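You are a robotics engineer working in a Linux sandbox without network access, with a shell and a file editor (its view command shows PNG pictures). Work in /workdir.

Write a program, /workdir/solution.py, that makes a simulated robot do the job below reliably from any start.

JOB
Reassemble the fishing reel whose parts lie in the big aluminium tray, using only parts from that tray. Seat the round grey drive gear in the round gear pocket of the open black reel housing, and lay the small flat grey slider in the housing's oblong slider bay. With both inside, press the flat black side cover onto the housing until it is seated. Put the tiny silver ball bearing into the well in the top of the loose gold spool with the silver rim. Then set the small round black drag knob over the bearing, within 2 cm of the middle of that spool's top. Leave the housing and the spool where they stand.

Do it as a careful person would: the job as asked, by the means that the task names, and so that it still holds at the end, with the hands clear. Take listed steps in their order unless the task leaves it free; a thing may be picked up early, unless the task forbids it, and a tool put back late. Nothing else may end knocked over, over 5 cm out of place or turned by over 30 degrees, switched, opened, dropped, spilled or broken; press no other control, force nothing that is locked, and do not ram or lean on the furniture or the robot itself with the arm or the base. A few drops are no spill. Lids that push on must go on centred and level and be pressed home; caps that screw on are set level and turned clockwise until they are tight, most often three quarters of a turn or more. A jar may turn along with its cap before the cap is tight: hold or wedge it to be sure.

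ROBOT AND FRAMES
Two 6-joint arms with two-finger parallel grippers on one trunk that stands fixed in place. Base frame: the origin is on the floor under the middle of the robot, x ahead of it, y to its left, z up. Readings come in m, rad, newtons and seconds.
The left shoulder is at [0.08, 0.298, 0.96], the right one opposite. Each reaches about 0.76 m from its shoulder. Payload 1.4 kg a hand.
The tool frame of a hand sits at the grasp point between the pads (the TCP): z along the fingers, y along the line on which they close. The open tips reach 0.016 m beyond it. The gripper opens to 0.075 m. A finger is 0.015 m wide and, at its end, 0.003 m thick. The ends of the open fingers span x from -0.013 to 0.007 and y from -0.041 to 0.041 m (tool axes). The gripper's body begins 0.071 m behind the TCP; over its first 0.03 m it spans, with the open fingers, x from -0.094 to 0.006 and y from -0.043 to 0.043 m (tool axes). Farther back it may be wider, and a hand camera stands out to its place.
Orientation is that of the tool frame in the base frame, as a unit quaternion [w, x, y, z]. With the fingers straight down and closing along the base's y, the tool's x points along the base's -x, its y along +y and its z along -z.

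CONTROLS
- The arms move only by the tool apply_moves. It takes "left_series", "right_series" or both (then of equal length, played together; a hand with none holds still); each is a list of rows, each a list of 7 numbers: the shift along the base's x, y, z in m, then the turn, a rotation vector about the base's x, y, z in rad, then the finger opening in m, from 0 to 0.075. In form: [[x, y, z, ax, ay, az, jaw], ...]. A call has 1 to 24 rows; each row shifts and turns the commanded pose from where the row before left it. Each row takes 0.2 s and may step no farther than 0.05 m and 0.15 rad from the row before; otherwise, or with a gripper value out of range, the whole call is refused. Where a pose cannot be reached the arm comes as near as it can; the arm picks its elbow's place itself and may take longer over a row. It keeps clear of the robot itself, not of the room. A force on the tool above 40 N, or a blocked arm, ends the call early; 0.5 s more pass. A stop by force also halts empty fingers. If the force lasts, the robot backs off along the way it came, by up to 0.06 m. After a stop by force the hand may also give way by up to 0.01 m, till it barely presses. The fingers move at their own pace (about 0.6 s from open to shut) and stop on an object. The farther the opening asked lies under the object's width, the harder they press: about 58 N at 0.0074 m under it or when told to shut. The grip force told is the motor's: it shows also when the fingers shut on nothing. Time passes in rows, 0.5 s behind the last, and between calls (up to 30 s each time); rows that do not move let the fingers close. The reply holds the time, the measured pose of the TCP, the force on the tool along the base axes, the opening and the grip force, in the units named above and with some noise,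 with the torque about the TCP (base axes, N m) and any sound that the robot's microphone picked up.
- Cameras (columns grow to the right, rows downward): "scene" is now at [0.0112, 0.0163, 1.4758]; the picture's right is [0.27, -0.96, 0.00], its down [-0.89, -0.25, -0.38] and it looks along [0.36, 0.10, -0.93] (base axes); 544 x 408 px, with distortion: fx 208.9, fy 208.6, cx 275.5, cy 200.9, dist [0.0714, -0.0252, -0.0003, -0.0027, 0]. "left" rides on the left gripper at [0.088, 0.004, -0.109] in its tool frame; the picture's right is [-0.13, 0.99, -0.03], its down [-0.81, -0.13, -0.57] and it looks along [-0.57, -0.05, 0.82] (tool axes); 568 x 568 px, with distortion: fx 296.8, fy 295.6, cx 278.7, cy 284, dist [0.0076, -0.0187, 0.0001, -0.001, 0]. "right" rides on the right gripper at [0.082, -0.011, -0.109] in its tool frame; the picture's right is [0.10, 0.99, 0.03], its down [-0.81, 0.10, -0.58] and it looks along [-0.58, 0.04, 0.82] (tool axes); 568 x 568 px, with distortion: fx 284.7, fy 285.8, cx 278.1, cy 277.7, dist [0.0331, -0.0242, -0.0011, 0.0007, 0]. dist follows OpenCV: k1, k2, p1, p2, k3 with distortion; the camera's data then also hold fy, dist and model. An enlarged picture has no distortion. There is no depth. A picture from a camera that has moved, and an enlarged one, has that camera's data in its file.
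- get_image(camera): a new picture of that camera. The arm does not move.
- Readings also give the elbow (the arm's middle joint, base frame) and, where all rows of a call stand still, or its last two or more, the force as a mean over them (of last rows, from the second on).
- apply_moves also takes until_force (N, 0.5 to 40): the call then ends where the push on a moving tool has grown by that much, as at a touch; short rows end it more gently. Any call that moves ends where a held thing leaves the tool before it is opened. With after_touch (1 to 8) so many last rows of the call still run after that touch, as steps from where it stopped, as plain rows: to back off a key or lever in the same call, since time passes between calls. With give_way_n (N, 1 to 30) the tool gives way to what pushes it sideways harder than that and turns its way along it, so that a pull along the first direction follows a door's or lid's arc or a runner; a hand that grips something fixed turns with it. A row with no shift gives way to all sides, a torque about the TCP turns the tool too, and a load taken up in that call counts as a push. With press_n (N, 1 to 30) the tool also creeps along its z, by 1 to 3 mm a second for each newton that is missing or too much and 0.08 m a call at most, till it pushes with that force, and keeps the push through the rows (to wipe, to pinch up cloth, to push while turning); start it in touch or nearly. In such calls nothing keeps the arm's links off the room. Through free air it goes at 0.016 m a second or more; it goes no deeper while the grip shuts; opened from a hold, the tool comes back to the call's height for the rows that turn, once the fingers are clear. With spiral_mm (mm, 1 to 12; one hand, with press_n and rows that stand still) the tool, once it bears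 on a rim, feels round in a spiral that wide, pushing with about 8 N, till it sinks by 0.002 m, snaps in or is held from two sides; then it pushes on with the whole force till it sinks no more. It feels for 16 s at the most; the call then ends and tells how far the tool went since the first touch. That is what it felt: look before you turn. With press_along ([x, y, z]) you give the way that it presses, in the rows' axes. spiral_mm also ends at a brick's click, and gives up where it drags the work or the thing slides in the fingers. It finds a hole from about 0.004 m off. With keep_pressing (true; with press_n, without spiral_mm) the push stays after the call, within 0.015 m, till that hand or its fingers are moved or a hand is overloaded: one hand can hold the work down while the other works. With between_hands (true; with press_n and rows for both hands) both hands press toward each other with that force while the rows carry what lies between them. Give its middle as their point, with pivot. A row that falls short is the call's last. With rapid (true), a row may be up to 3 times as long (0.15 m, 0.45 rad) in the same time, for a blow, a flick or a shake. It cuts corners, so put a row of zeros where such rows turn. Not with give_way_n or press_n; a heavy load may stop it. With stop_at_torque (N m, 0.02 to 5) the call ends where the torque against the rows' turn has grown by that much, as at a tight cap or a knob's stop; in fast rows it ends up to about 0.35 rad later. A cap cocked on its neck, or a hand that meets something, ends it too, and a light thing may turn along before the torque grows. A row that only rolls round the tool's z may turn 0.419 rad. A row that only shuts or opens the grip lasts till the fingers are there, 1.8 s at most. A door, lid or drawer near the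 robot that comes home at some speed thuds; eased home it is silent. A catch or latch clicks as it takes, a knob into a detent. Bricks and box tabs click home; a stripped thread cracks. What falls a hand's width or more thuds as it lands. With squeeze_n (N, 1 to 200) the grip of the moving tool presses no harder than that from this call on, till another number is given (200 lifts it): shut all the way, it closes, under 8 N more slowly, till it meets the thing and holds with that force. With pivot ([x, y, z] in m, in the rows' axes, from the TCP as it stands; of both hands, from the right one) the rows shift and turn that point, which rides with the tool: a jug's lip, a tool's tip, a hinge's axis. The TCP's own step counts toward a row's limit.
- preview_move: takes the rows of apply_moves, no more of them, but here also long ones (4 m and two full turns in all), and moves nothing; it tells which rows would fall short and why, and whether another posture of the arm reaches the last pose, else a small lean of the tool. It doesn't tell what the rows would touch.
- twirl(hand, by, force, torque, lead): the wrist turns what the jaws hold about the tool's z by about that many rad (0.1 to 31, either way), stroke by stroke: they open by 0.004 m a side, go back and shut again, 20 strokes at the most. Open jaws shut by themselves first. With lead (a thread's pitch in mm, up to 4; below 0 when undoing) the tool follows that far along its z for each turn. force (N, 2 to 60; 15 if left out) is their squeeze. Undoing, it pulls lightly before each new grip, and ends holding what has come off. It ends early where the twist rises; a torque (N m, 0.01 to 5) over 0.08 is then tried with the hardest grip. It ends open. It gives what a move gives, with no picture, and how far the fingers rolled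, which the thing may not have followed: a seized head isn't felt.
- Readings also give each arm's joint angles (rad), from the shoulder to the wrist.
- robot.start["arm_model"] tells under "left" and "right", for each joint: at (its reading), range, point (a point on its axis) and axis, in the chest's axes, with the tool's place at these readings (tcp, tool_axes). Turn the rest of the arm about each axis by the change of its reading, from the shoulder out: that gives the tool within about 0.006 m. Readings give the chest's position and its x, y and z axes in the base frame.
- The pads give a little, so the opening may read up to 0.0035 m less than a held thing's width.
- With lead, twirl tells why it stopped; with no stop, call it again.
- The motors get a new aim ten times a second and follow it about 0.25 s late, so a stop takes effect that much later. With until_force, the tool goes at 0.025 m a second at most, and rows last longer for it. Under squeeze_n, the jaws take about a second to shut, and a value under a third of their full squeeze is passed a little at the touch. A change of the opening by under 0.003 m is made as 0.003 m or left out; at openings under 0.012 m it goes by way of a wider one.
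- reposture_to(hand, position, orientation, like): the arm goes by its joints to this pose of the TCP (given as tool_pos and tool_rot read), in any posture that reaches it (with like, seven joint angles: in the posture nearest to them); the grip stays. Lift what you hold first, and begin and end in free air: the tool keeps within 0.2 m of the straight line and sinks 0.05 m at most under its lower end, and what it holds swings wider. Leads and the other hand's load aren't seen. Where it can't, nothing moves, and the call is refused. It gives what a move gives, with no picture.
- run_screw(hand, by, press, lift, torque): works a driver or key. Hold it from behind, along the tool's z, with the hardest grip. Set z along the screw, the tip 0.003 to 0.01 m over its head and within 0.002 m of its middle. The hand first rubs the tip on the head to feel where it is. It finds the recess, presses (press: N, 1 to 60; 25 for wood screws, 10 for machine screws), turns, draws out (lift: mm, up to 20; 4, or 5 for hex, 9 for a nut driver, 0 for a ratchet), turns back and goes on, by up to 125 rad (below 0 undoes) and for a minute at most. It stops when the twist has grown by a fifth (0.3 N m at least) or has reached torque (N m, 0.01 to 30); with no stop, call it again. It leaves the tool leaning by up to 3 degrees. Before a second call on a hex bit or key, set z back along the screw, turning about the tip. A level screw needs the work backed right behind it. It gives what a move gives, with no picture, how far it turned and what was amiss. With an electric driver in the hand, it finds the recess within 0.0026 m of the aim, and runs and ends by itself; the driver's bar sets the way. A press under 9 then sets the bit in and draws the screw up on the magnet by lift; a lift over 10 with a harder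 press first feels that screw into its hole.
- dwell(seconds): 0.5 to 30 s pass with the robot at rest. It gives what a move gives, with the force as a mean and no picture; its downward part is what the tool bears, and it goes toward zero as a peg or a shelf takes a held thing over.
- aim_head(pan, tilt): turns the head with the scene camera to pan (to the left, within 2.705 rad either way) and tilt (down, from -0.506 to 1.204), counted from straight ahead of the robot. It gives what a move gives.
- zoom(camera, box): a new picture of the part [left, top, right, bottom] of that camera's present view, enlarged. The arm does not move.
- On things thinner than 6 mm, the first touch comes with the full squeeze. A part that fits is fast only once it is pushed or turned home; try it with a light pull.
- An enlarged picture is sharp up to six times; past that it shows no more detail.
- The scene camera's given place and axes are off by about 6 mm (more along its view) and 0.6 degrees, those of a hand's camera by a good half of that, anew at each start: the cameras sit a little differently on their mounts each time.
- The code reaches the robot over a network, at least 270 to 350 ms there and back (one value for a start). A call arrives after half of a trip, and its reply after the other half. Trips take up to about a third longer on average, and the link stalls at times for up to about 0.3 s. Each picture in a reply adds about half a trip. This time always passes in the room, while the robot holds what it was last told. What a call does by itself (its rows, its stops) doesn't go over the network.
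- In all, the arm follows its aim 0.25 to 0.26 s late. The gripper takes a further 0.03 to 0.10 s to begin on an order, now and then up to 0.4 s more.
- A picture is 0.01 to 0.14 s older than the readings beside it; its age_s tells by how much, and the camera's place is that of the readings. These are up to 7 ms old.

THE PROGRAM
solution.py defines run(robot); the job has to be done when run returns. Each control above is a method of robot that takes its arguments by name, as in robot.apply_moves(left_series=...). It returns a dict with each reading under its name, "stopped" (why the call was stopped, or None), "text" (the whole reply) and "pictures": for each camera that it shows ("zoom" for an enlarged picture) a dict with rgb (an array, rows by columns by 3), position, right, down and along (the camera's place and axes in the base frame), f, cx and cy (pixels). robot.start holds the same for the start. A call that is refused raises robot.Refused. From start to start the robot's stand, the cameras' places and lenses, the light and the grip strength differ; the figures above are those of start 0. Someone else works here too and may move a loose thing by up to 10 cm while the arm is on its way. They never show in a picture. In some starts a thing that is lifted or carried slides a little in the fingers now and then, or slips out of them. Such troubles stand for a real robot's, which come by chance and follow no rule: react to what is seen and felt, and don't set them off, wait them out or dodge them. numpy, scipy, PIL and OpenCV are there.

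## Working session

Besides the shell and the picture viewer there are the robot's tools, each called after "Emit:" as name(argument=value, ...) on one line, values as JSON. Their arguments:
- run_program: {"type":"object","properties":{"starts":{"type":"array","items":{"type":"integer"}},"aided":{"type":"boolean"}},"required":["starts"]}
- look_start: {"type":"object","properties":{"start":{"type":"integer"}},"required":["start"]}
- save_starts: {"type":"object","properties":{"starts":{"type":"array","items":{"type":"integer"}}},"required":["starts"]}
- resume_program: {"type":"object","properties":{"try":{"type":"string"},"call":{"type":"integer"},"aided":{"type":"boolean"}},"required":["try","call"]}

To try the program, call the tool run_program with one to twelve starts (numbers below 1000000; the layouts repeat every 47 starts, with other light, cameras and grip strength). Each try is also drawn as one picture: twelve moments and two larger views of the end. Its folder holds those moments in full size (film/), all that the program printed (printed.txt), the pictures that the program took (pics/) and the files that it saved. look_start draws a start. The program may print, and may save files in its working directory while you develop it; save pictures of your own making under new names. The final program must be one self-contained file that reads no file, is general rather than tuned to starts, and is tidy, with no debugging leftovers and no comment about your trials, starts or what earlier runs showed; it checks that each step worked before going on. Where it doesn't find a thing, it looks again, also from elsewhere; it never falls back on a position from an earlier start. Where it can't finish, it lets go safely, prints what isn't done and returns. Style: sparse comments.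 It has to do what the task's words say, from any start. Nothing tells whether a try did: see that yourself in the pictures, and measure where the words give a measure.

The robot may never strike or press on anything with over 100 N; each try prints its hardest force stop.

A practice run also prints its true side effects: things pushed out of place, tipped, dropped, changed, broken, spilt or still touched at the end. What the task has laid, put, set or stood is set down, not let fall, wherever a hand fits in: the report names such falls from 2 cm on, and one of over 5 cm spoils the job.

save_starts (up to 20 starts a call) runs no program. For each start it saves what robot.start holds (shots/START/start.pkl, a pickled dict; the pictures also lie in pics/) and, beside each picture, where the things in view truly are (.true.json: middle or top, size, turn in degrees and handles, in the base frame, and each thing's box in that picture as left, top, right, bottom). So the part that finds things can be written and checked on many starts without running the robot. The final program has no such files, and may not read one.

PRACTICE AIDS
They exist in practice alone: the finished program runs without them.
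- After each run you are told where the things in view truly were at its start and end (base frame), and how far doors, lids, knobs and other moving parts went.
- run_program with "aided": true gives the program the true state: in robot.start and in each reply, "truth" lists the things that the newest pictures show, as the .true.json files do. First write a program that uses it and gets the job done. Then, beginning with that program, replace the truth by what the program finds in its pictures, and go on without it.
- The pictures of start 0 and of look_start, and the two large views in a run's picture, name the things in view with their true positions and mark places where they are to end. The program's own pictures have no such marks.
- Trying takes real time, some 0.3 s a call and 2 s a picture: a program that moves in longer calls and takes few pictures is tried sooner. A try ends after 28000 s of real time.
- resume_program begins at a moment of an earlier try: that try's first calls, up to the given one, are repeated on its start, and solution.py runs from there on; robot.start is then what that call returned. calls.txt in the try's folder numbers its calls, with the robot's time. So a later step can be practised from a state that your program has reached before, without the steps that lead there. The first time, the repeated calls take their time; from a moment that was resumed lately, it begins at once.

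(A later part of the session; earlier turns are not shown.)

```bash
cd /workdir && ls && wc -l src/*.py && cat src/a_head.py src/b_shapes.py src/c_arm.py
```

```text
ba.pkl
dev
e0.pkl
e1.pkl
e2.pkl
lg.sh
m.png
m_left.png
m_scene.png
m_tray.png
mk.sh
pics
runs
shots
sm.sh
solution.py
src
start0
t1.py
t2.py
t3.py
t4.py
tools_truth.py
   90 src/a_head.py
  192 src/b_shapes.py
  144 src/c_arm.py
  168 src/d_vision.py
  347 src/e_world.py
  438 src/f_job.py
 1379 total
"""Reassemble the fishing reel in the aluminium tray.

Lengths are millimetres and poses are 4 x 4 matrices. Edge models of the parts are fitted to the
pictures, and one Kalman filter tracks the parts together with the errors of arms and cameras.
"""
import itertools
from collections import namedtuple
from contextlib import suppress

import cv2
import numpy as np
from scipy.linalg import block_diag
from scipy.spatial import ConvexHull
from scipy.spatial.transform import Rotation

DEG = np.pi / 180
SIDES = ("left", "right")


class Setback(Exception):
    """A step did not work and may be tried again."""


# ---------------------------------------------------------------- poses

def pose(place=(0, 0, 0), turn=(0, 0, 0)):
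    T = np.eye(4)
    T[:3, :3] = cv2.Rodrigues(np.array(turn, float))[0]
    T[:3, 3] = place
    return T


def flat(x, y, z=0.0, yaw=0.0):
    return pose((x, y, z), (0, 0, yaw))


def raised(T, height):
    return pose((0, 0, height)) @ T


def inv(T):
    return np.linalg.inv(T)


def apply(T, points):
    return np.asarray(points) @ T[:3, :3].T + T[:3, 3]


def turn_of(T):
    return Rotation.from_matrix(T[:3, :3]).as_rotvec()


def yaw_of(T):
    return np.arctan2(T[1, 0], T[0, 0])


def heading_of(hand):
    return np.arctan2(-hand[0, 1], hand[1, 1])


def tilt_of(T):
    return np.arccos(np.clip(T[2, 2], -1, 1))


def difference(A, B):
    """Shift and rotation vector that take B to A."""
    return np.r_[A[:3, 3] - B[:3, 3], turn_of(A @ inv(B))]


def stepped(T, step):
    moved = pose(turn=step[3:]) @ T
    moved[:3, 3] = T[:3, 3] + step[:3]
    return moved


def wrap(angle):
    return (angle + np.pi) % (2 * np.pi) - np.pi


def norm(v):
    return np.linalg.norm(v, axis=-1)


def unit(v):
    return v / np.maximum(norm(v), 1e-9)[..., None]


def hand_pose(heading, lean):
    """Fingers down, closing level across the heading, tips leaning out along it."""
    return flat(0, 0, 0, heading) @ pose(turn=(0, np.pi - lean, 0))


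# ---------------------------------------------------------------- shapes

class Shape:
    """Convex solids and drawn loops, with their edges sampled for matching."""

    def __init__(self, solids, loops=(), dark=False, plain=False, period=2 * np.pi, well=0.0, error=0.15):
        self.dark, self.plain, self.period, self.well, self.error = dark, plain, period, well, error
        self.corners = np.vstack([*solids, *loops])
        self.radius = norm(self.corners[:, :2]).max()
        self.height = self.corners[:, 2].max()
        lines, planes = [], []
        for corners in solids:
            hull = ConvexHull(corners)
            planes.append(np.unique(hull.equations.round(4), axis=0))
            normals = hull.equations[:, :3]
            for face, (tri, others) in enumerate(zip(corners[hull.simplices], hull.neighbors)):
                lines += [(tri[i - 1], tri[i - 2], normals[face], normals[other], False)
                          for i, other in enumerate(others)
                          if other > face and normals[face] @ normals[other] < 0.99999]
        up = np.array([0, 0, 1.0])
        lines += [(a, b, up, up, True) for loop in loops for a, b in zip(loop, np.roll(loop, 1, 0))]
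        samples = []
        for a, b, *rest in lines:
            n = max(1, round(norm(b - a) / 0.8))
            samples += [(a + (b - a) * (i + 0.5) / n, unit(b - a), *rest) for i in range(n)]
        self.points, self.tangents, self.face1, self.face2, self.drawn = map(np.array, zip(*samples))
        self.first = np.cumsum([0] + [len(p) for p in planes[:-1]])
        self.planes = np.vstack(planes).astype(np.float32)

    def hit(self, eye, points, grow=0.0):
        """The share of the way from the eye to each point at which the shape is met."""
        share = np.full(len(points), np.inf)
        near = norm(np.cross(eye, unit(points - eye))) < norm(self.corners).max() + 1 + grow
        rate = (points[near] - eye).astype(np.float32) @ self.planes[:, :3].T + np.float32(1e-9)
        t = (grow - self.planes[:, :3] @ eye - self.planes[:, 3]).astype(np.float32) / rate
        enter = np.maximum.reduceat(np.where(rate < 0, t, -np.inf), self.first, axis=1)
        leave = np.minimum.reduceat(np.where(rate > 0, t, np.inf), self.first, axis=1)
        share[near] = np.where((enter < leave) & (leave > 0), enter, np.inf).min(1)
        return share

    def hides(self, eye, points):
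        share = np.minimum(self.hit(eye, points, 0.6), 1)
        entry = eye + share[:, None] * (points - eye)
        return (share < 1 - 1.5 / norm(eye)) & (np.maximum(norm(entry[:, :2]), norm(points[:, :2])) >= self.well)

    def distance(self, points):
        beyond = points @ self.planes[:, :3].T + self.planes[:, 3]
        return np.maximum.reduceat(beyond, self.first, axis=1).min(1)

    def edges(self, eye, most=900):
        """Points, tangents and outward normals of the edges in sight, and which are outline."""
        ray = unit(eye - self.points)
        front1, front2 = (ray * self.face1).sum(1) > 0, (ray * self.face2).sum(1) > 0
        across = np.cross(self.tangents, ray)
        i = np.flatnonzero(((front1 != front2) | (front1 & self.drawn)) & (norm(across) > 0.3))
        i = i[::len(i) // most + 1]
        i = i[self.hit(eye, self.points[i], -0.06) > 1]
        points, normals = self.points[i], unit(across[i])
        normals *= np.where((normals * (self.face1 + self.face2)[i]).sum(1) < 0, -1, 1)[:, None]
        outline = ~self.drawn[i]
        for aside in (0.15, 0.7):
            outline &= np.isinf(self.hit(eye, points + aside * normals))
        keep = outline | self.drawn[i] | (not self.plain)
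        return points[keep], self.tangents[i][keep], normals[keep], outline[keep]


def ring(radius, z, middle=(0, 0), n=24):
    angles = (np.arange(n) + 0.5) * 2 * np.pi / n
    radius = radius / np.sqrt(np.sinc(2 / n))
    return np.c_[middle[0] + radius * np.cos(angles), middle[1] + radius * np.sin(angles), np.full(n, z)]


def lathe(profile, middle=(0, 0), n=24):
    return np.vstack([ring(radius, z, middle, n) for radius, z in profile])


def prism(outline, *heights):
    return np.array([(x, y, z) for z in heights for x, y in outline], float)


def box(xs, ys, zs):
    return np.array(list(itertools.product(xs, ys, zs)), float)


def rod(radius, x0, x1, y, z):
    return lathe([(radius, x0), (radius, x1)], (y, z), 16)[:, [2, 0, 1]]


def swept(path, sections):
    """Solids that join upright cross-sections (sideways, height) along a level path."""
    ahead = unit(np.gradient(np.array(path, float), axis=0))
    cuts = [[(x - ty * s, y + tx * s, z) for s, z in section]
            for (x, y), (tx, ty), section in zip(path, ahead, sections)]
    return [np.array(a + b) for a, b in zip(cuts, cuts[1:])]


def tube(stations):
    circle = ring(1, 0, n=12)[:, :2]
    return swept([s[:2] for s in stations], [circle * (w, h) + (0, z) for _, _, w, h, z in stations])


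def inset(outline, depth):
    along = unit(np.roll(outline, -1, 0) - outline)
    after = np.c_[-along[:, 1], along[:, 0]]
    before = np.roll(after, 1, 0)
    return outline + depth * (after + before) / (1 + (after * before).sum(1))[:, None]


BODY = np.array([(17.48, 17.48), (10.69, 23.46), (-8.18, 24.64), (-25.28, 21.76), (-35.26, 13.9),
                 (-38.35, 0.94), (-32.46, -13.94), (-14.77, -17.54), (8.32, -17.74), (17.31, -9.36)])
EARS = [(11.38, 25.26), (-26.04, 23.49), (-36.08, -9.79), (-9.63, -19.53)]
TRAY_FLOOR, TRAY_RIM, CLUTTER_HEIGHT = np.array([116.5, 162.0]), 22.0, 58.0


def housing_shape():
    inner = inset(BODY, 2.6)
    walls = [prism([BODY[i], BODY[i - 1], inner[i - 1], inner[i]], 1.9, 16.89) for i in range(len(BODY))]
    bosses = [lathe([(3, 6), (3, 17.13)], ear, 12) for ear in EARS]
    neck = [rod(4.96, 17, 24.6, 8.51, 11.77), rod(3.81, 24, 31.6, 8.51, 11.77)]
    stem = tube([(6.45, -16.7, 9.0, 6.6, 6.8), (10.77, -24.71, 6.76, 5.9, 7.22), (21.18, -29.65, 5.75, 5.14, 6.9),
                 (28.59, -33.65, 5.28, 4.52, 6.55), (34.57, -41.59, 4.77, 4.87, 6.4),
                 (36.35, -48.65, 4.63, 4.31, 5.84), (36.17, -56.93, 5.08, 3.44, 4.43)])
    foot = tube([(6.14, -58.22, 2.51, 4.26, 6.11), (20.03, -58.83, 3.63, 5.17, 5.48), (35.36, -59.7, 4.05, 5.9, 5.92),
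                 (50.29, -61.14, 3.5, 5.9, 5.91), (67.38, -63.54, 2.36, 4.44, 6.01)])
    return Shape([prism(BODY, 0.43, 2)] + walls + bosses + neck + stem + foot,
                 [ring(1.34, 17.13, ear, 10) for ear in EARS], dark=True, plain=True)


def cover_shape():
    ears = [lathe([(3, 2.0), (3, 4.52)], ear, 12) for ear in EARS]
    holes = [ring(1.34, 4.52, ear, 10) for ear in EARS] + [ring(4.44, 9.1)]
    return Shape([prism(BODY, 2.48, 4.21), lathe([(10.87, 4.21), (7, 9.1)])] + ears, holes, dark=True, plain=True)


def slider_shape():
    plate = [(-11.27, -1.53), (-4.19, -12.53), (4.67, -13.07), (10.66, -7.72), (10.16, 10.96), (8.15, 13.02),
             (-6.14, 13.93), (-10.2, 10.51)]
    ridge = itertools.repeat([(-1.2, 1.5), (1.2, 1.5), (-1.2, 4.7), (1.2, 4.7), (-0.84, 5.53), (0.84, 5.53), (0, 5.89)])
    return Shape([prism(plate, 0.2, 1.55), rod(3.91, -8.26, 8.86, 7.87, 4.24)]
                 + swept([(-8.28, 2.53), (-8.93, -2.94), (-3.92, -11.01)], ridge)
                 + swept([(6.49, 3.96), (8.87, -0.63), (8.6, -8.01), (5.11, -11.02)], ridge))


def knob_shape():
    bar = np.vstack([box((-1.91, 1.91), (-10.4, 10.4), (3.1, 9)), box((-0.9, 0.9), (-11.39, 11.39), (3.1, 9)),
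                     box((-0.9, 0.9), (-10.4, 10.4), (9.97,))])
    return Shape([lathe([(12.71, 0.1), (12.71, 3.11), (3, 4.5)], n=12), bar], dark=True, period=np.pi)


def rounded(half, radius):
    corners = ring(radius, 0)[:, :2]
    return corners + np.sign(corners) * (half - radius)


def tray_shape():
    return Shape([prism(rounded(TRAY_FLOOR, 18), 0, 0.5)], [prism(rounded(TRAY_FLOOR + 23, 44), TRAY_RIM - 1.5)],
                 period=np.pi, error=3)


FINGER = [[(6.5, 0.1, 15), (5, 0.1, 16), (-2, 0.1, 16), (-6, 0.1, 14), (6.5, 2.5, 15), (6.5, 3.05, 14), (-2, 2.5, 15.5)],
          [(6.5, 0, -12.3), (6.5, 7.7, -12.3), (-25, 0, -12.3), (-25, 7.7, -12.3)],
          [(6.5, 0, -58), (6.5, 26.75, -58), (-58, 0, -58), (-58, 26.75, -58)]]
TIPS = np.array([(6, 0, 15.6), (-2, 0, 16)])
KNUCKLE = (6.5, 0, -38)  # beyond it the gripper's body blocks the hand camera's view


def fingers_shape(gap):
    return Shape([(np.array(a + b) + (0, gap / 2, 0)) * (1, sign, 1)
                  for a, b in zip(FINGER, FINGER[1:]) for sign in (1, -1)], dark=True, plain=True)


def finger_points(gap):
    z = np.arange(15.0, -58, -2.5)
    back = np.interp(z, [-58, -12.3, 14, 15], [-58, -25, -6, -3])
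    thick = np.interp(z, [-58, -12.3, 15], [26.75, 7.7, 2.7])
    return np.vstack([np.c_[6.5 + share * (back - 6.5), sign * (gap / 2 + outer * thick), z]
                      for share in np.linspace(0, 1, 5) for sign in (1, -1) for outer in (0, 1)])


def make_shapes():
    return {
        "tray": tray_shape(), "housing": housing_shape(), "cover": cover_shape(), "knob": knob_shape(),
        "slider": slider_shape(),
        "gear": Shape([lathe([(13.55, 0.1), (13.55, 4.39)], n=40), lathe([(3.87, 4.39), (3.87, 15.1), (3, 16.7)])],
                      [ring(2.6, 16.7), ring(12.6, 4.39, n=40)], period=0),
        "spool": Shape([lathe([(21.05, 29), (21.05, 31.3), (20.3, 32.2)], n=48),
                        lathe([(21.46, 2), (21.46, 14.4)], n=48), lathe([(14.2, 14.4), (14.2, 29)], n=32)],
                       [ring(11.87, 32.2, n=32)], period=0, well=11.87),
        "bearing": Shape([lathe([(5.5, 0), (5.5, 4)], n=36)], [ring(4.5, 4), ring(3.2, 4)], period=0),
    }


# ---------------------------------------------------------------- arms

class Arm:
    """Moves one arm in the coordinates of its own readings, allowing for joint friction."""

    JOINTS = [0, 1, 3, 4, 5, 6]
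    STIFFNESS = np.array([80, 80, 80, 30, 30, 30]) * 1000

    def __init__(self, robot, side):
        self.robot, self.side = robot, side
        model = robot.start["arm_model"][side]
        chest = np.array(robot.start["chest position"])
        self.zero = np.array(model["at"])[self.JOINTS]
        self.limits = np.array(model["range"])[self.JOINTS]
        self.limits[2, 0] = 0.33  # keeps the elbow bent
        self.pivots = (np.array(model["point"])[self.JOINTS] + chest) * 1000
        self.axes = unit(np.array(model["axis"])[self.JOINTS])
        self.tool = pose((model["tcp"] + chest) * 1000, turn_of(np.array(model["tool_axes"]).T))
        self.sag = np.zeros(6)
        self.drag = np.array([3.0, 14, 11, 10, 4, 6]) / 1000
        self.read(robot.start)
        self.aim, self.jaw, self.sounds = self.pose, min(self.gap, 75), ""

    def read(self, reply):
        w, x, y, z = reply[self.side + "_tool_rot"]
        told = pose(np.array(reply[self.side + "_tool_pos"]) * 1000, Rotation.from_quat([x, y, z, w]).as_rotvec())
        joints = np.array(reply[self.side + "_joint angles"])[self.JOINTS]
        T, J = self.forward(joints)
        noise = np.diag([150.0 ** 2] * 3 + [4.0] * 3)
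        self.joints = joints + J.T @ np.linalg.solve(J @ J.T + noise, difference(told, T))
        self.pose = self.forward(self.joints)[0]
        self.gap = reply[self.side + "_finger_gap"] * 1000
        self.force = np.array(reply[self.side + "_wrist_force"])

    def forward(self, joints):
        """The tool's pose and its Jacobian (shift, turn)."""
        T, axes, pivots = np.eye(4), [], []
        for axis, pivot, angle in zip(self.axes, self.pivots, joints - self.zero):
            axes.append(T[:3, :3] @ axis)
            pivots.append(apply(T, pivot))
            link = pose(turn=axis * angle)
            link[:3, 3] = pivot - link[:3, :3] @ pivot
            T = T @ link
        T = T @ self.tool
        return T, np.c_[np.cross(axes, T[:3, 3] - np.array(pivots)), axes].T

    def bearing(self, place):
        dx, dy = place[:2] - self.pivots[0, :2]
        return np.arctan2(dy, dx)

    def solve(self, target, joints=None):
        """Joint angles for a pose, and how far they stay from their limits (negative: out of reach)."""
        if joints is None:
            bearing, up = self.bearing(target[:3, 3]), self.axes[0, 2]
            roll = wrap(bearing - np.arctan2(-target[0, 1], target[1, 1]))
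            joints = np.array([up * bearing, 0.8, 1.2, 1.1, np.pi / 2, up * roll])
        low, high = self.limits.T
        for _ in range(15):
            T, J = self.forward(joints)
            error = difference(target, T)
            if np.abs(error).max() < 1e-4:
                return joints, min((joints - low).min(), (high - joints).min())
            step = np.linalg.lstsq(J, error, rcond=None)[0]
            joints = np.clip(joints + step * min(1, 0.4 / np.abs(step).max()), low - 0.05, high + 0.05)
        return joints, -1.0

    def reach(self, target, joints=None):
        joints, margin = self.solve(target, joints)
        if margin < -0.02:
            raise Setback(f"a pose is out of the {self.side} arm's reach")
        return joints

    def play(self, poses, **options):
        rows, aims = [], []
        for target in poses:
            step = difference(target, aims[-1] if aims else self.aim)
            n = int(max(norm(step[:3]) / 45, norm(step[3:]) / 0.14)) + 1
            rows += [np.r_[step[:3] / n / 1000, step[3:] / n, self.jaw / 1000].tolist()] * n
            aims += [stepped(target, -step * i / n) for i in reversed(range(n))]
        for i in range(0, len(rows), 24):
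            reply = self.robot.apply_moves(**{self.side + "_series": rows[i:i + 24]}, **options)
            self.read(reply)
            self.aim = aims[i:i + 24][-1]
            self.sounds += "".join(line for line in reply["text"].splitlines() if line.startswith("heard"))
            if reply["stopped"]:
                self.aim = self.pose
                break
        return reply

    def play_joints(self, path, **options):
        return self.play([self.forward(joints)[0] for joints in path], **options)

    def strain(self, newtons):
        """How far the joints' aims must lead for the fingertips to press straight down."""
        T, J = self.forward(self.joints)
        return -newtons * (J[2] + np.cross(J[3:].T, T[:3, :3] @ TIPS[0])[:, 2]) / self.STIFFNESS

    def glide(self, targets, pace=6.0, push=0.0):
        """Go straight from pose to pose, each joint led by the lag that its friction asks for."""
        path = [self.joints]
        for start, target in zip([self.pose] + targets, targets):
            step = difference(target, start)
            n = int(max(norm(step[:3]), norm(step[3:]) * 250) / pace) + 2
            for share in np.sin(np.linspace(0, np.pi / 2, n + 1)[1:]):
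                path.append(self.reach(stepped(start, step * share), path[-1]))
        way, led = np.zeros(6), []
        for before, joints in zip(path, path[1:]):
            way = np.clip(way + (joints - before) / (0.3 * self.drag), -1, 1)
            led.append(joints + self.sag + way * self.drag)
        reply = self.play_joints(led + [led[-1] + self.strain(push * share) for share in (0.5, 1, 1)])
        miss = np.clip(path[-1] - self.joints, -0.02, 0.02) * (np.abs(self.joints - path[0]) > self.drag)
        return reply, miss * (np.abs(way) == 1), way

    def go(self, target, pace=6.0):
        reply, miss, way = self.glide([target], pace)
        if reply["stopped"]:
            raise Setback(f"the {self.side} arm was stopped: {reply['stopped']}")
        self.sag += 0.35 * miss
        self.drag = np.clip(self.drag + 0.15 * miss * way, 0.001, 0.04)

    def swing(self, target):
        """Go to a pose by the joints, through free air."""
        end = self.reach(target)
        n = int(np.abs(end - self.joints).max() / 0.08) + 2
        shares = (1 - np.cos(np.linspace(0, np.pi, n + 1)[1:])) / 2
        self.play_joints([self.joints + self.sag + (end - self.joints) * share for share in shares])

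    def drawn_in(self, bearing):
        return flat(*self.pivots[0, :2], self.pivots[1, 2] + 50, bearing) @ pose((240, 0, 0)) @ hand_pose(0, 0)

    def press(self, newtons):
        """Press down harder by about this much."""
        joints = self.solve(self.aim, self.joints)[0]
        return self.play_joints([joints + self.strain(newtons * share) for share in (0.25, 0.5, 0.75, 1, 1, 1)])

    def squeeze(self, newtons):
        self.jaw = 0
        self.play([self.aim] * 8, squeeze_n=newtons)

    def open(self, gap):
        self.jaw = min(gap, 75)
        self.play([self.aim] * 4)
```

```bash
cd /workdir && cat src/f_job.py
```

```text
# ---------------------------------------------------------------- planning

class Grip:
    """Where the pads meet a part: spot, height of the fingertips, width, and headings (None: any)."""

    def __init__(self, spot, tips, width, opening, turns=(None,)):
        self.spot, self.tips, self.turns = np.array(spot, float), tips, turns
        self.width, self.opening = width, opening

    def hand(self, T, heading, lean):
        hand = hand_pose(heading, lean)
        along = (apply(hand, TIPS)[:, 2].min() + self.spot[2] - self.tips - 2 * hand[2, 0]) / hand[2, 2]
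        return pose(apply(T, self.spot)) @ hand @ pose((-2, 0, -along))


ACROSS_X = (90 * DEG, -90 * DEG)
GRIPS = {
    "gear": Grip((0, 0, 10), 5.5, 7.7, 16),
    "slider": Grip((0, 6.5, 5), 2, 19, 26, ACROSS_X),
    "cover": Grip((-10.5, 1, 3.3), 0, 56, 65, ACROSS_X),
    "bearing": Grip((0, 0, 2.5), 0, 11, 20),
    "knob": Grip((0, 0, 2), 0, 25.4, 33),
}
COVER_MIDDLE = Grip((-9.5, 3.5, 4.2), 4.2, 0, 0)
GEAR_TIP = 10 * DEG  # the gear goes into its pocket near edge first

Plan = namedtuple("Plan", "cost side lean first last base seat")


class Planner:
    """Chooses the arm and the way to hold a part, and a stopover where one hold will not do."""

    def __init__(self, arms, world, eyes):
        self.arms, self.world, self.eyes = arms, world, eyes

    def clearance(self, points, skip):
        """The least room between points and the known parts, the tray's wall or what stands behind it."""
        ahead, _, up = apply(inv(self.world.pose("tray")), points).T
        room = min(np.maximum(self.eyes.inside_tray(points) + 4 + 0.5 * up, up - TRAY_RIM).min(),
                   np.maximum(TRAY_FLOOR[0] + 14 - ahead, up - CLUTTER_HEIGHT).min())
        for name in PARTS:
            if name != skip and self.world.knows(name):
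                room = min(room, self.eyes.shapes[name].distance(apply(inv(self.world.pose(name)), points)).min())
        return room

    def finger_room(self, hand, name, gap):
        return self.clearance(apply(hand, finger_points(gap)), name)

    def cost(self, side, hand, name, gap=None):
        """How awkward a pose of the hand is; infinite if it cannot be taken."""
        arm = self.arms[side]
        joints, margin = arm.solve(self.world.reading(side, hand))
        if margin < 0.05 or arm.solve(raised(arm.forward(joints)[0], 45), joints)[1] < 0.05:
            return np.inf
        camera = apply(hand @ self.eyes.mounts[side], [(0, 0, -10)])
        room = (self.clearance(camera, name) - 26) / 3
        if gap is not None:
            room = min(room, self.finger_room(hand, name, gap))
        return (max(0, 0.25 - margin) * 10 + max(0, 1 - joints[2]) ** 2 * 20 + joints[5] ** 2
                + max(0, 2.5 - room) ** 2 + max(0, 215 - camera[0, 0]) / 10)

    def holds(self, name, grip, T, gap=None, tip=0.0):
        """The cost and heading of each way to hold a part at a pose."""
        table = {}
        for side, lean, turn in itertools.product(SIDES, np.arange(0, 33, 4) * DEG, grip.turns):
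            if turn is None:
                headings = self.arms[side].bearing(T[:3, 3]) + np.arange(-60, 61, 15) * DEG
            else:
                headings = [yaw_of(T) + turn]
            cost, heading = min((self.cost(side, grip.hand(T, heading, lean + tip), name, gap), heading)
                                for heading in headings)
            table[side, lean, turn] = cost + ((lean + tip) / DEG - 6) ** 2 / 300, heading
        return table

    @staticmethod
    def join(taking, leaving, base, seat):
        key = min(taking, key=lambda key: taking[key][0] + leaving[key][0])
        return Plan(taking[key][0] + leaving[key][0], *key[:2], taking[key][1], leaving[key][1], base, seat)

    def plan(self, name):
        world, grip, home = self.world, GRIPS[name], SEATS[name]
        seats = [flat(*home.place, yaw) for yaw in home.yaws]
        ends = [self.holds(name, grip, world.pose(home.base) @ seat, tip=GEAR_TIP * (name == "gear")) for seat in seats]

        def onward(table):
            return min((self.join(table, end, home.base, seat) for end, seat in zip(ends, seats)), key=lambda p: p.cost)

        start = self.holds(name, grip, world.pose(name), grip.opening)
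        plans = [onward(start)]
        if plans[0].cost > 2.5 + min(cost for end in ends for cost, _ in end.values()):
            for seat in self.stopovers(name):
                there = self.holds(name, grip, world.pose("tray") @ seat, grip.opening)
                first = self.join(start, there, "tray", seat)
                plans.append(first._replace(cost=first.cost + onward(there).cost + 2.5))
        best = min(plans, key=lambda plan: plan.cost)
        if np.isinf(best.cost):
            raise Setback(f"the {name} or its place is out of reach")
        return best

    def stopovers(self, name):
        """Poses on a bare spot of the tray that both arms reach easily."""
        shape, grip = self.eyes.shapes[name], GRIPS[name]
        middle = (shape.corners.min(0) + shape.corners.max(0)) * (0.5, 0.5, 0)
        spots, room = self.eyes.bare_floor(name)
        spare = room - norm((shape.corners - middle)[:, :2]).max()
        stretch = np.max([norm(spots[:, :2] - arm.pivots[0, :2]) for arm in self.arms.values()], 0)
        best = np.argmax(np.minimum(spare, 9) - np.maximum(stretch - 480, 0) / 20 - np.maximum(300 - spots[:, 0], 0) / 5)
        if spare[best] < -3:
            return []
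        yaws = np.arange(0, 360, 30) * DEG if grip.turns[0] else [0]
        x, y, _ = apply(inv(self.world.pose("tray")), spots[best])
        return [flat(x, y, 0, yaw) @ pose(-middle) for yaw in yaws]


# ---------------------------------------------------------------- the job

class Job:
    def __init__(self, robot):
        self.arms = {side: Arm(robot, side) for side in SIDES}
        self.world = World(self.arms)
        self.eyes = Eyes(robot, self.arms, self.world)
        self.planner = Planner(self.arms, self.world, self.eyes)
        self.out = set(SIDES)
        self.shifts = itertools.cycle((0, -25, 10, -12))
        self.taken_from = None
        self.pressed = self.jammed = False

    # -- moving

    def height(self, hand):
        return apply(inv(self.world.pose("floor")) @ hand, TIPS)[:, 2].min()

    def go(self, side, T, pace=6.0):
        self.arms[side].go(self.world.reading(side, T), pace)

    def glide(self, side, *targets, push=0.0):
        self.arms[side].glide([self.world.reading(side, T) for T in targets], 3, push)

    def lower(self, side, T, touch=False):
        """Go down to a pose, leaning on it more while the joints stop short."""
        for push in (0.0, 0.4, 1.0, 2.0, 3.0):
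            self.glide(side, T, push=push + 0.8 * touch)
            if self.world.pose(side)[2, 3] < T[2, 3] + 1:
                return

    def rise(self, side, height):
        hand = self.world.pose(side)
        if self.height(hand) < height - 3:
            self.go(side, raised(hand, height - self.height(hand)), 8)

    def travel(self, side, T, height):
        """Go over T, with the fingertips at a height above the tray's floor."""
        self.rise(side, height)
        self.go(side, raised(T, height - self.height(T)), 18)

    def carry(self, side, name, T):
        """Take a held part over T, as low as the way allows."""
        way = np.linspace(self.world.pose(side)[:2, 3], T[:2, 3], 30)
        shape, spool = self.eyes.shapes[name], self.world.pose("spool")[:2, 3]
        bottom = 42 if norm(way - spool).min() < 40 + shape.radius / 2 else 27
        hanging = self.height(self.world.pose(side)) - apply(self.world.pose(name, "floor"), shape.corners)[:, 2].min()
        self.travel(side, T, bottom + np.clip(hanging, 0, 15))

    def park(self):
        for side in sorted(self.out):
            arm = self.arms[side]
            if side in self.eyes.calibrated:
                with suppress(Setback):
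                    self.rise(side, 40)
                    self.rise(side, 70)
            arm.swing(arm.drawn_in(arm.bearing(arm.pose[:3, 3])))
            arm.swing(arm.drawn_in(10 * DEG * np.sign(arm.pivots[0, 1])))
            self.out.remove(side)

    def bring(self, side):
        """Bring an arm out over the tray and, the first time, learn its errors there."""
        if side in self.out:
            return
        self.park()
        arm, world, eyes = self.arms[side], self.world, self.eyes
        landmarks = list(filter(world.knows, PARTS[:4]))
        middle = np.mean([world.pose(name)[:3, 3] for name in landmarks[:1] + landmarks + ["tray"]], 0)
        bearing = arm.bearing(middle)
        radius = np.clip(norm(middle[:2] - arm.pivots[0, :2]), 380, 470) + next(self.shifts)
        arm.jaw = 60
        self.out.add(side)
        arm.swing(arm.drawn_in(bearing))
        arm.swing(flat(*arm.pivots[0, :2], middle[2] + 110, bearing) @ pose((radius, 0, 0)) @ hand_pose(0, 12 * DEG))
        if side not in eyes.calibrated:
            if not eyes.track(side, eyes.snap(side, apply(world.pose(side), box((6,), (-55, 55), (-35, 25))))):
                raise Setback(f"the {side} camera does not see its fingers")
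            picture = eyes.snap(side)
            if sum(eyes.track(name, picture) for name in landmarks) < min(2, len(landmarks)):
                raise Setback(f"the {side} camera does not see the parts")
            eyes.calibrated.add(side)

    # -- looking

    def hunt(self, name):
        """Look from the hands for a part that the scene camera does not find."""
        for side in SIDES:
            if not self.world.knows(name):
                self.bring(side)
                self.eyes.scan(side, name)
        if not self.world.knows(name):
            raise Setback(f"the {name} was not found")

    def see(self, side, *names):
        missing = self.eyes.look(side, *[name for name in names if name != "tray"])
        if missing:
            if self.world.parent(missing[0]) not in (*SIDES, "floor"):
                self.world.forget(missing[0])
            raise Setback(f"the {missing[0]} is not where it was expected")

    def in_place(self, name):
        home = SEATS[name]
        if not (self.world.knows(name) and self.world.knows(home.base)):
            return False
        T = self.world.pose(name, home.base)
        off = T[:3, 3] - home.place
        return norm(off[:2]) < home.sideways and abs(off[2]) < home.upward and tilt_of(T) < home.tilt

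    # -- handling

    def line_up(self, side, target, names, slack):
        """Bring the tool to a target that moves with what the camera sees."""
        for _ in range(4):
            for _ in range(6):
                self.go(side, target())
                error = difference(target(), self.world.pose(side))
                if norm(error[:2]) < 0.7 * slack and abs(error[2]) < 1.5:
                    break
            self.see(side, *names)
            error = difference(target(), self.world.pose(side))
            if norm(error[:2]) < slack and abs(error[2]) < 2.5:
                return

    def pick(self, name, plan):
        side, grip, world = plan.side, GRIPS[name], self.world
        arm, turn = self.arms[side], plan.first - yaw_of(world.pose(name))

        def hand(height):
            T = world.pose(name)
            return raised(grip.hand(T, yaw_of(T) + turn if grip.turns[0] else plan.first, plan.lean), height)

        self.bring(side)
        self.rise(side, 55)
        arm.jaw = grip.opening
        self.travel(side, hand(0), max(55, self.height(hand(30))))
        self.see(side, name)
        self.go(side, hand(25), 10)
        self.see(side, name)
        for _ in range(3):
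            self.line_up(side, lambda: hand(self.eyes.shapes[name].height - grip.tips + 2), [name], 1.5)
            self.lower(side, hand(0), touch=grip.tips == 0)
            self.see(side, name)
            error = difference(world.pose(side), hand(0))
            if norm(error[:2]) < 2.5 and error[2] < 1.8:
                break
        if norm(error[:3]) > 4:
            raise Setback(f"the fingers do not get down to the {name}")
        self.taken_from = world.pose(side)
        self.eyes.handled.add(name)
        world.attach(name, side)
        arm.squeeze(25)
        if not -4.5 < arm.gap - grip.width < 2.5:
            raise Setback(f"the fingers did not close on the {name}")
        world.links[name][1][1, 3] -= apply(world.pose(name, side), grip.spot)[1]
        world.loosen(name, [1.5, 1.5, 0.7, 0.03, 0.03, 0.1])
        self.see(side, name)
        self.rise(side, max(27, self.height(self.taken_from) + 12))
        self.see(side, name)

    def place(self, name, plan):
        side, base, world = plan.side, plan.base, self.world
        bearing = self.arms[side].bearing((world.pose(base) @ plan.seat)[:3, 3])
        out = np.array([np.cos(bearing), np.sin(bearing), 0])
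        into_pocket = (name, base) == ("gear", "housing")

        def hand(height, outward=0.0):
            step = np.r_[out * outward + (0, 0, height), np.cross(out, (0, 0, GEAR_TIP * into_pocket))]
            goal, held = stepped(world.pose(base) @ plan.seat, step), world.pose(side, name)
            if not GRIPS[name].turns[0]:
                goal = goal @ flat(0, 0, 0, plan.last - heading_of(goal @ held))
            return goal @ held

        self.carry(side, name, hand(0))
        self.see(side, base, name)
        if base == "tray" or name == "knob":
            self.line_up(side, lambda: hand(6), [base, name], 3 if base == "tray" else 1.2)
            self.lower(side, hand(0.5), touch=True)
        elif name == "gear":
            self.sink_gear(side, hand, out)
        elif name == "cover":
            self.land_cover(side, hand)
        else:
            self.hold_in_mouth(side, hand, name, base)
        self.release(name, plan)

    def sink_gear(self, side, hand, out):
        """Dip the gear's near edge into the pocket and draw it against the wall, so the far edge can follow."""
        world, names = self.world, ["housing", "gear"]
        self.line_up(side, lambda: hand(20.5, 2), names, 1.2)
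        for _ in range(6):
            self.line_up(side, lambda: hand(9.4, 2), names, 1)
            self.glide(side, hand(4.9, 2), hand(2.9, 0.5), hand(1.9, -3.5))
            for inward in (3.5, 4.5, 5.5, 7):
                if difference(world.pose(side), hand(0))[:3] @ out < -1.5:
                    break
                self.glide(side, hand(2.2, -inward))
            self.see(side, *names)
            ray = unit(world.pose("gear")[:3, 3] - world.pose(side + " camera")[:3, 3])
            if norm(np.cross(ray, world.pose("gear")[:3, 3] - apply(world.pose("housing"), (0, 0, 5.2)))) < 1.3:
                return

    def land_cover(self, side, hand):
        names = ["housing", "cover"]
        for _ in range(6):
            self.line_up(side, lambda: hand(9.5), names, 1)
            self.lower(side, hand(2), touch=True)
            self.see(side, *names)
            if norm(apply(self.world.pose("cover", "housing"), prism(BODY, 0))[:, :2] - BODY).max() < 1.1:
                return
            self.go(side, raised(self.world.pose(side), 7))
        raise Setback("the cover does not come to lie square on the housing")

    def hold_in_mouth(self, side, hand, name, base):
        """Stop with the fingertips just over the rim: below it they would wedge as they open."""
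        top = self.eyes.shapes[base].height
        rim = top - SEATS[name].place[2]
        tips = apply(self.world.pose(side, name), TIPS)[:, 2].min()
        self.line_up(side, lambda: hand(rim + max(1.5, 3.2 - tips)), [base, name], 1.5)
        for _ in range(4):
            if self.height(self.world.pose(side)) > top + 1.5:
                return
            self.go(side, raised(self.world.pose(side), 2.5))
        raise Setback(f"the fingers are stuck in the {base}")

    def release(self, name, plan):
        world, side = self.world, plan.side
        parent = "floor" if plan.base == "tray" else plan.base
        T = world.pose(name, parent)
        self.arms[side].open(self.arms[side].gap + 5)
        world.put(name, parent, flat(*T[:2, 3], plan.seat[2, 3], yaw_of(T)), SETTLED)
        self.rise(side, self.height(world.pose(side)) + 25)
        self.see(side, plan.base, name)

    def press_cover(self):
        world = self.world
        table = self.planner.holds("cover", COVER_MIDDLE, world.pose("cover"))
        (side, lean, _), (_, heading) = min(table.items(), key=lambda item: item[1])
        arm = self.arms[side]

        def hand(height):
            T = hand_pose(heading, lean)
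            return pose(apply(world.pose("cover"), COVER_MIDDLE.spot) + (0, 0, height) - apply(T, TIPS[0])) @ T

        self.bring(side)
        self.travel(side, hand(0), 50)
        arm.open(4)
        self.see(side, "housing", "cover")
        self.line_up(side, lambda: hand(7), ["housing", "cover"], 1.5)
        arm.sounds = ""
        self.glide(side, hand(0), push=3)
        for _ in range(10):
            if "snap" in arm.sounds or arm.force[2] > 34 or arm.press(4)["stopped"]:
                break
        self.pressed = "snap" in arm.sounds
        self.jammed = not self.pressed
        if self.pressed:
            world.put("cover", "housing", pose(SEATS["cover"].place), 0.3 * SHAKEN)
        self.rise(side, 50)
        world.loosen(side, np.r_[np.zeros(6), world.WANDER, np.zeros(3)])
        if self.jammed:
            raise Setback("the cover did not snap on")
        self.see(side, "housing", "cover")

    # -- the order of work

    def undone(self):
        return [name for name, home in SEATS.items() if not (self.pressed and home.base == "housing")
                and (name == "cover" or not self.in_place(name))]

    def advance(self):
        """Look at the tray and do the first step that is still to be done."""
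        self.park()
        self.eyes.survey()
        for name in self.undone()[:1]:
            for wanted in ("spool", SEATS[name].base, name):
                self.hunt(wanted)
            if self.jammed or not self.in_place(name):
                self.jammed = False
                plan = self.planner.plan(name)
                self.pick(name, plan)
                self.place(name, plan)
            elif name == "cover":
                self.press_cover()
            return True
        return False

    def let_go(self):
        """Put a part that is still in a hand back where it came from."""
        world = self.world
        for name, side in itertools.product(SEATS, SIDES):
            if world.parent(name) == side:
                arm = self.arms[side]
                with suppress(Setback):
                    if arm.gap > 2 and norm(difference(self.taken_from, world.pose(side))[:2]) > 5:
                        self.carry(side, name, self.taken_from)
                if arm.gap > 2:
                    hand = world.pose(side)
                    with suppress(Setback):
                        self.lower(side, raised(hand, self.taken_from[2, 3] - hand[2, 3]))
                    arm.open(arm.gap + 6)
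                world.forget(name)


def run(robot):
    job, in_a_row = Job(robot), 0
    for _ in range(30):
        try:
            if not job.advance():
                print("The reel is assembled.")
                return
            in_a_row = 0
        except (Setback, robot.Refused) as trouble:
            print(f"Setback: {trouble}.")
            job.let_go()
            job.park()
            in_a_row += 1
            if in_a_row == 7:
                break
            if in_a_row % 2 == 0:
                job.eyes.start_afresh()
    job.park()
    print("Not done, these parts are not fitted:", ", ".join(job.undone()))
```

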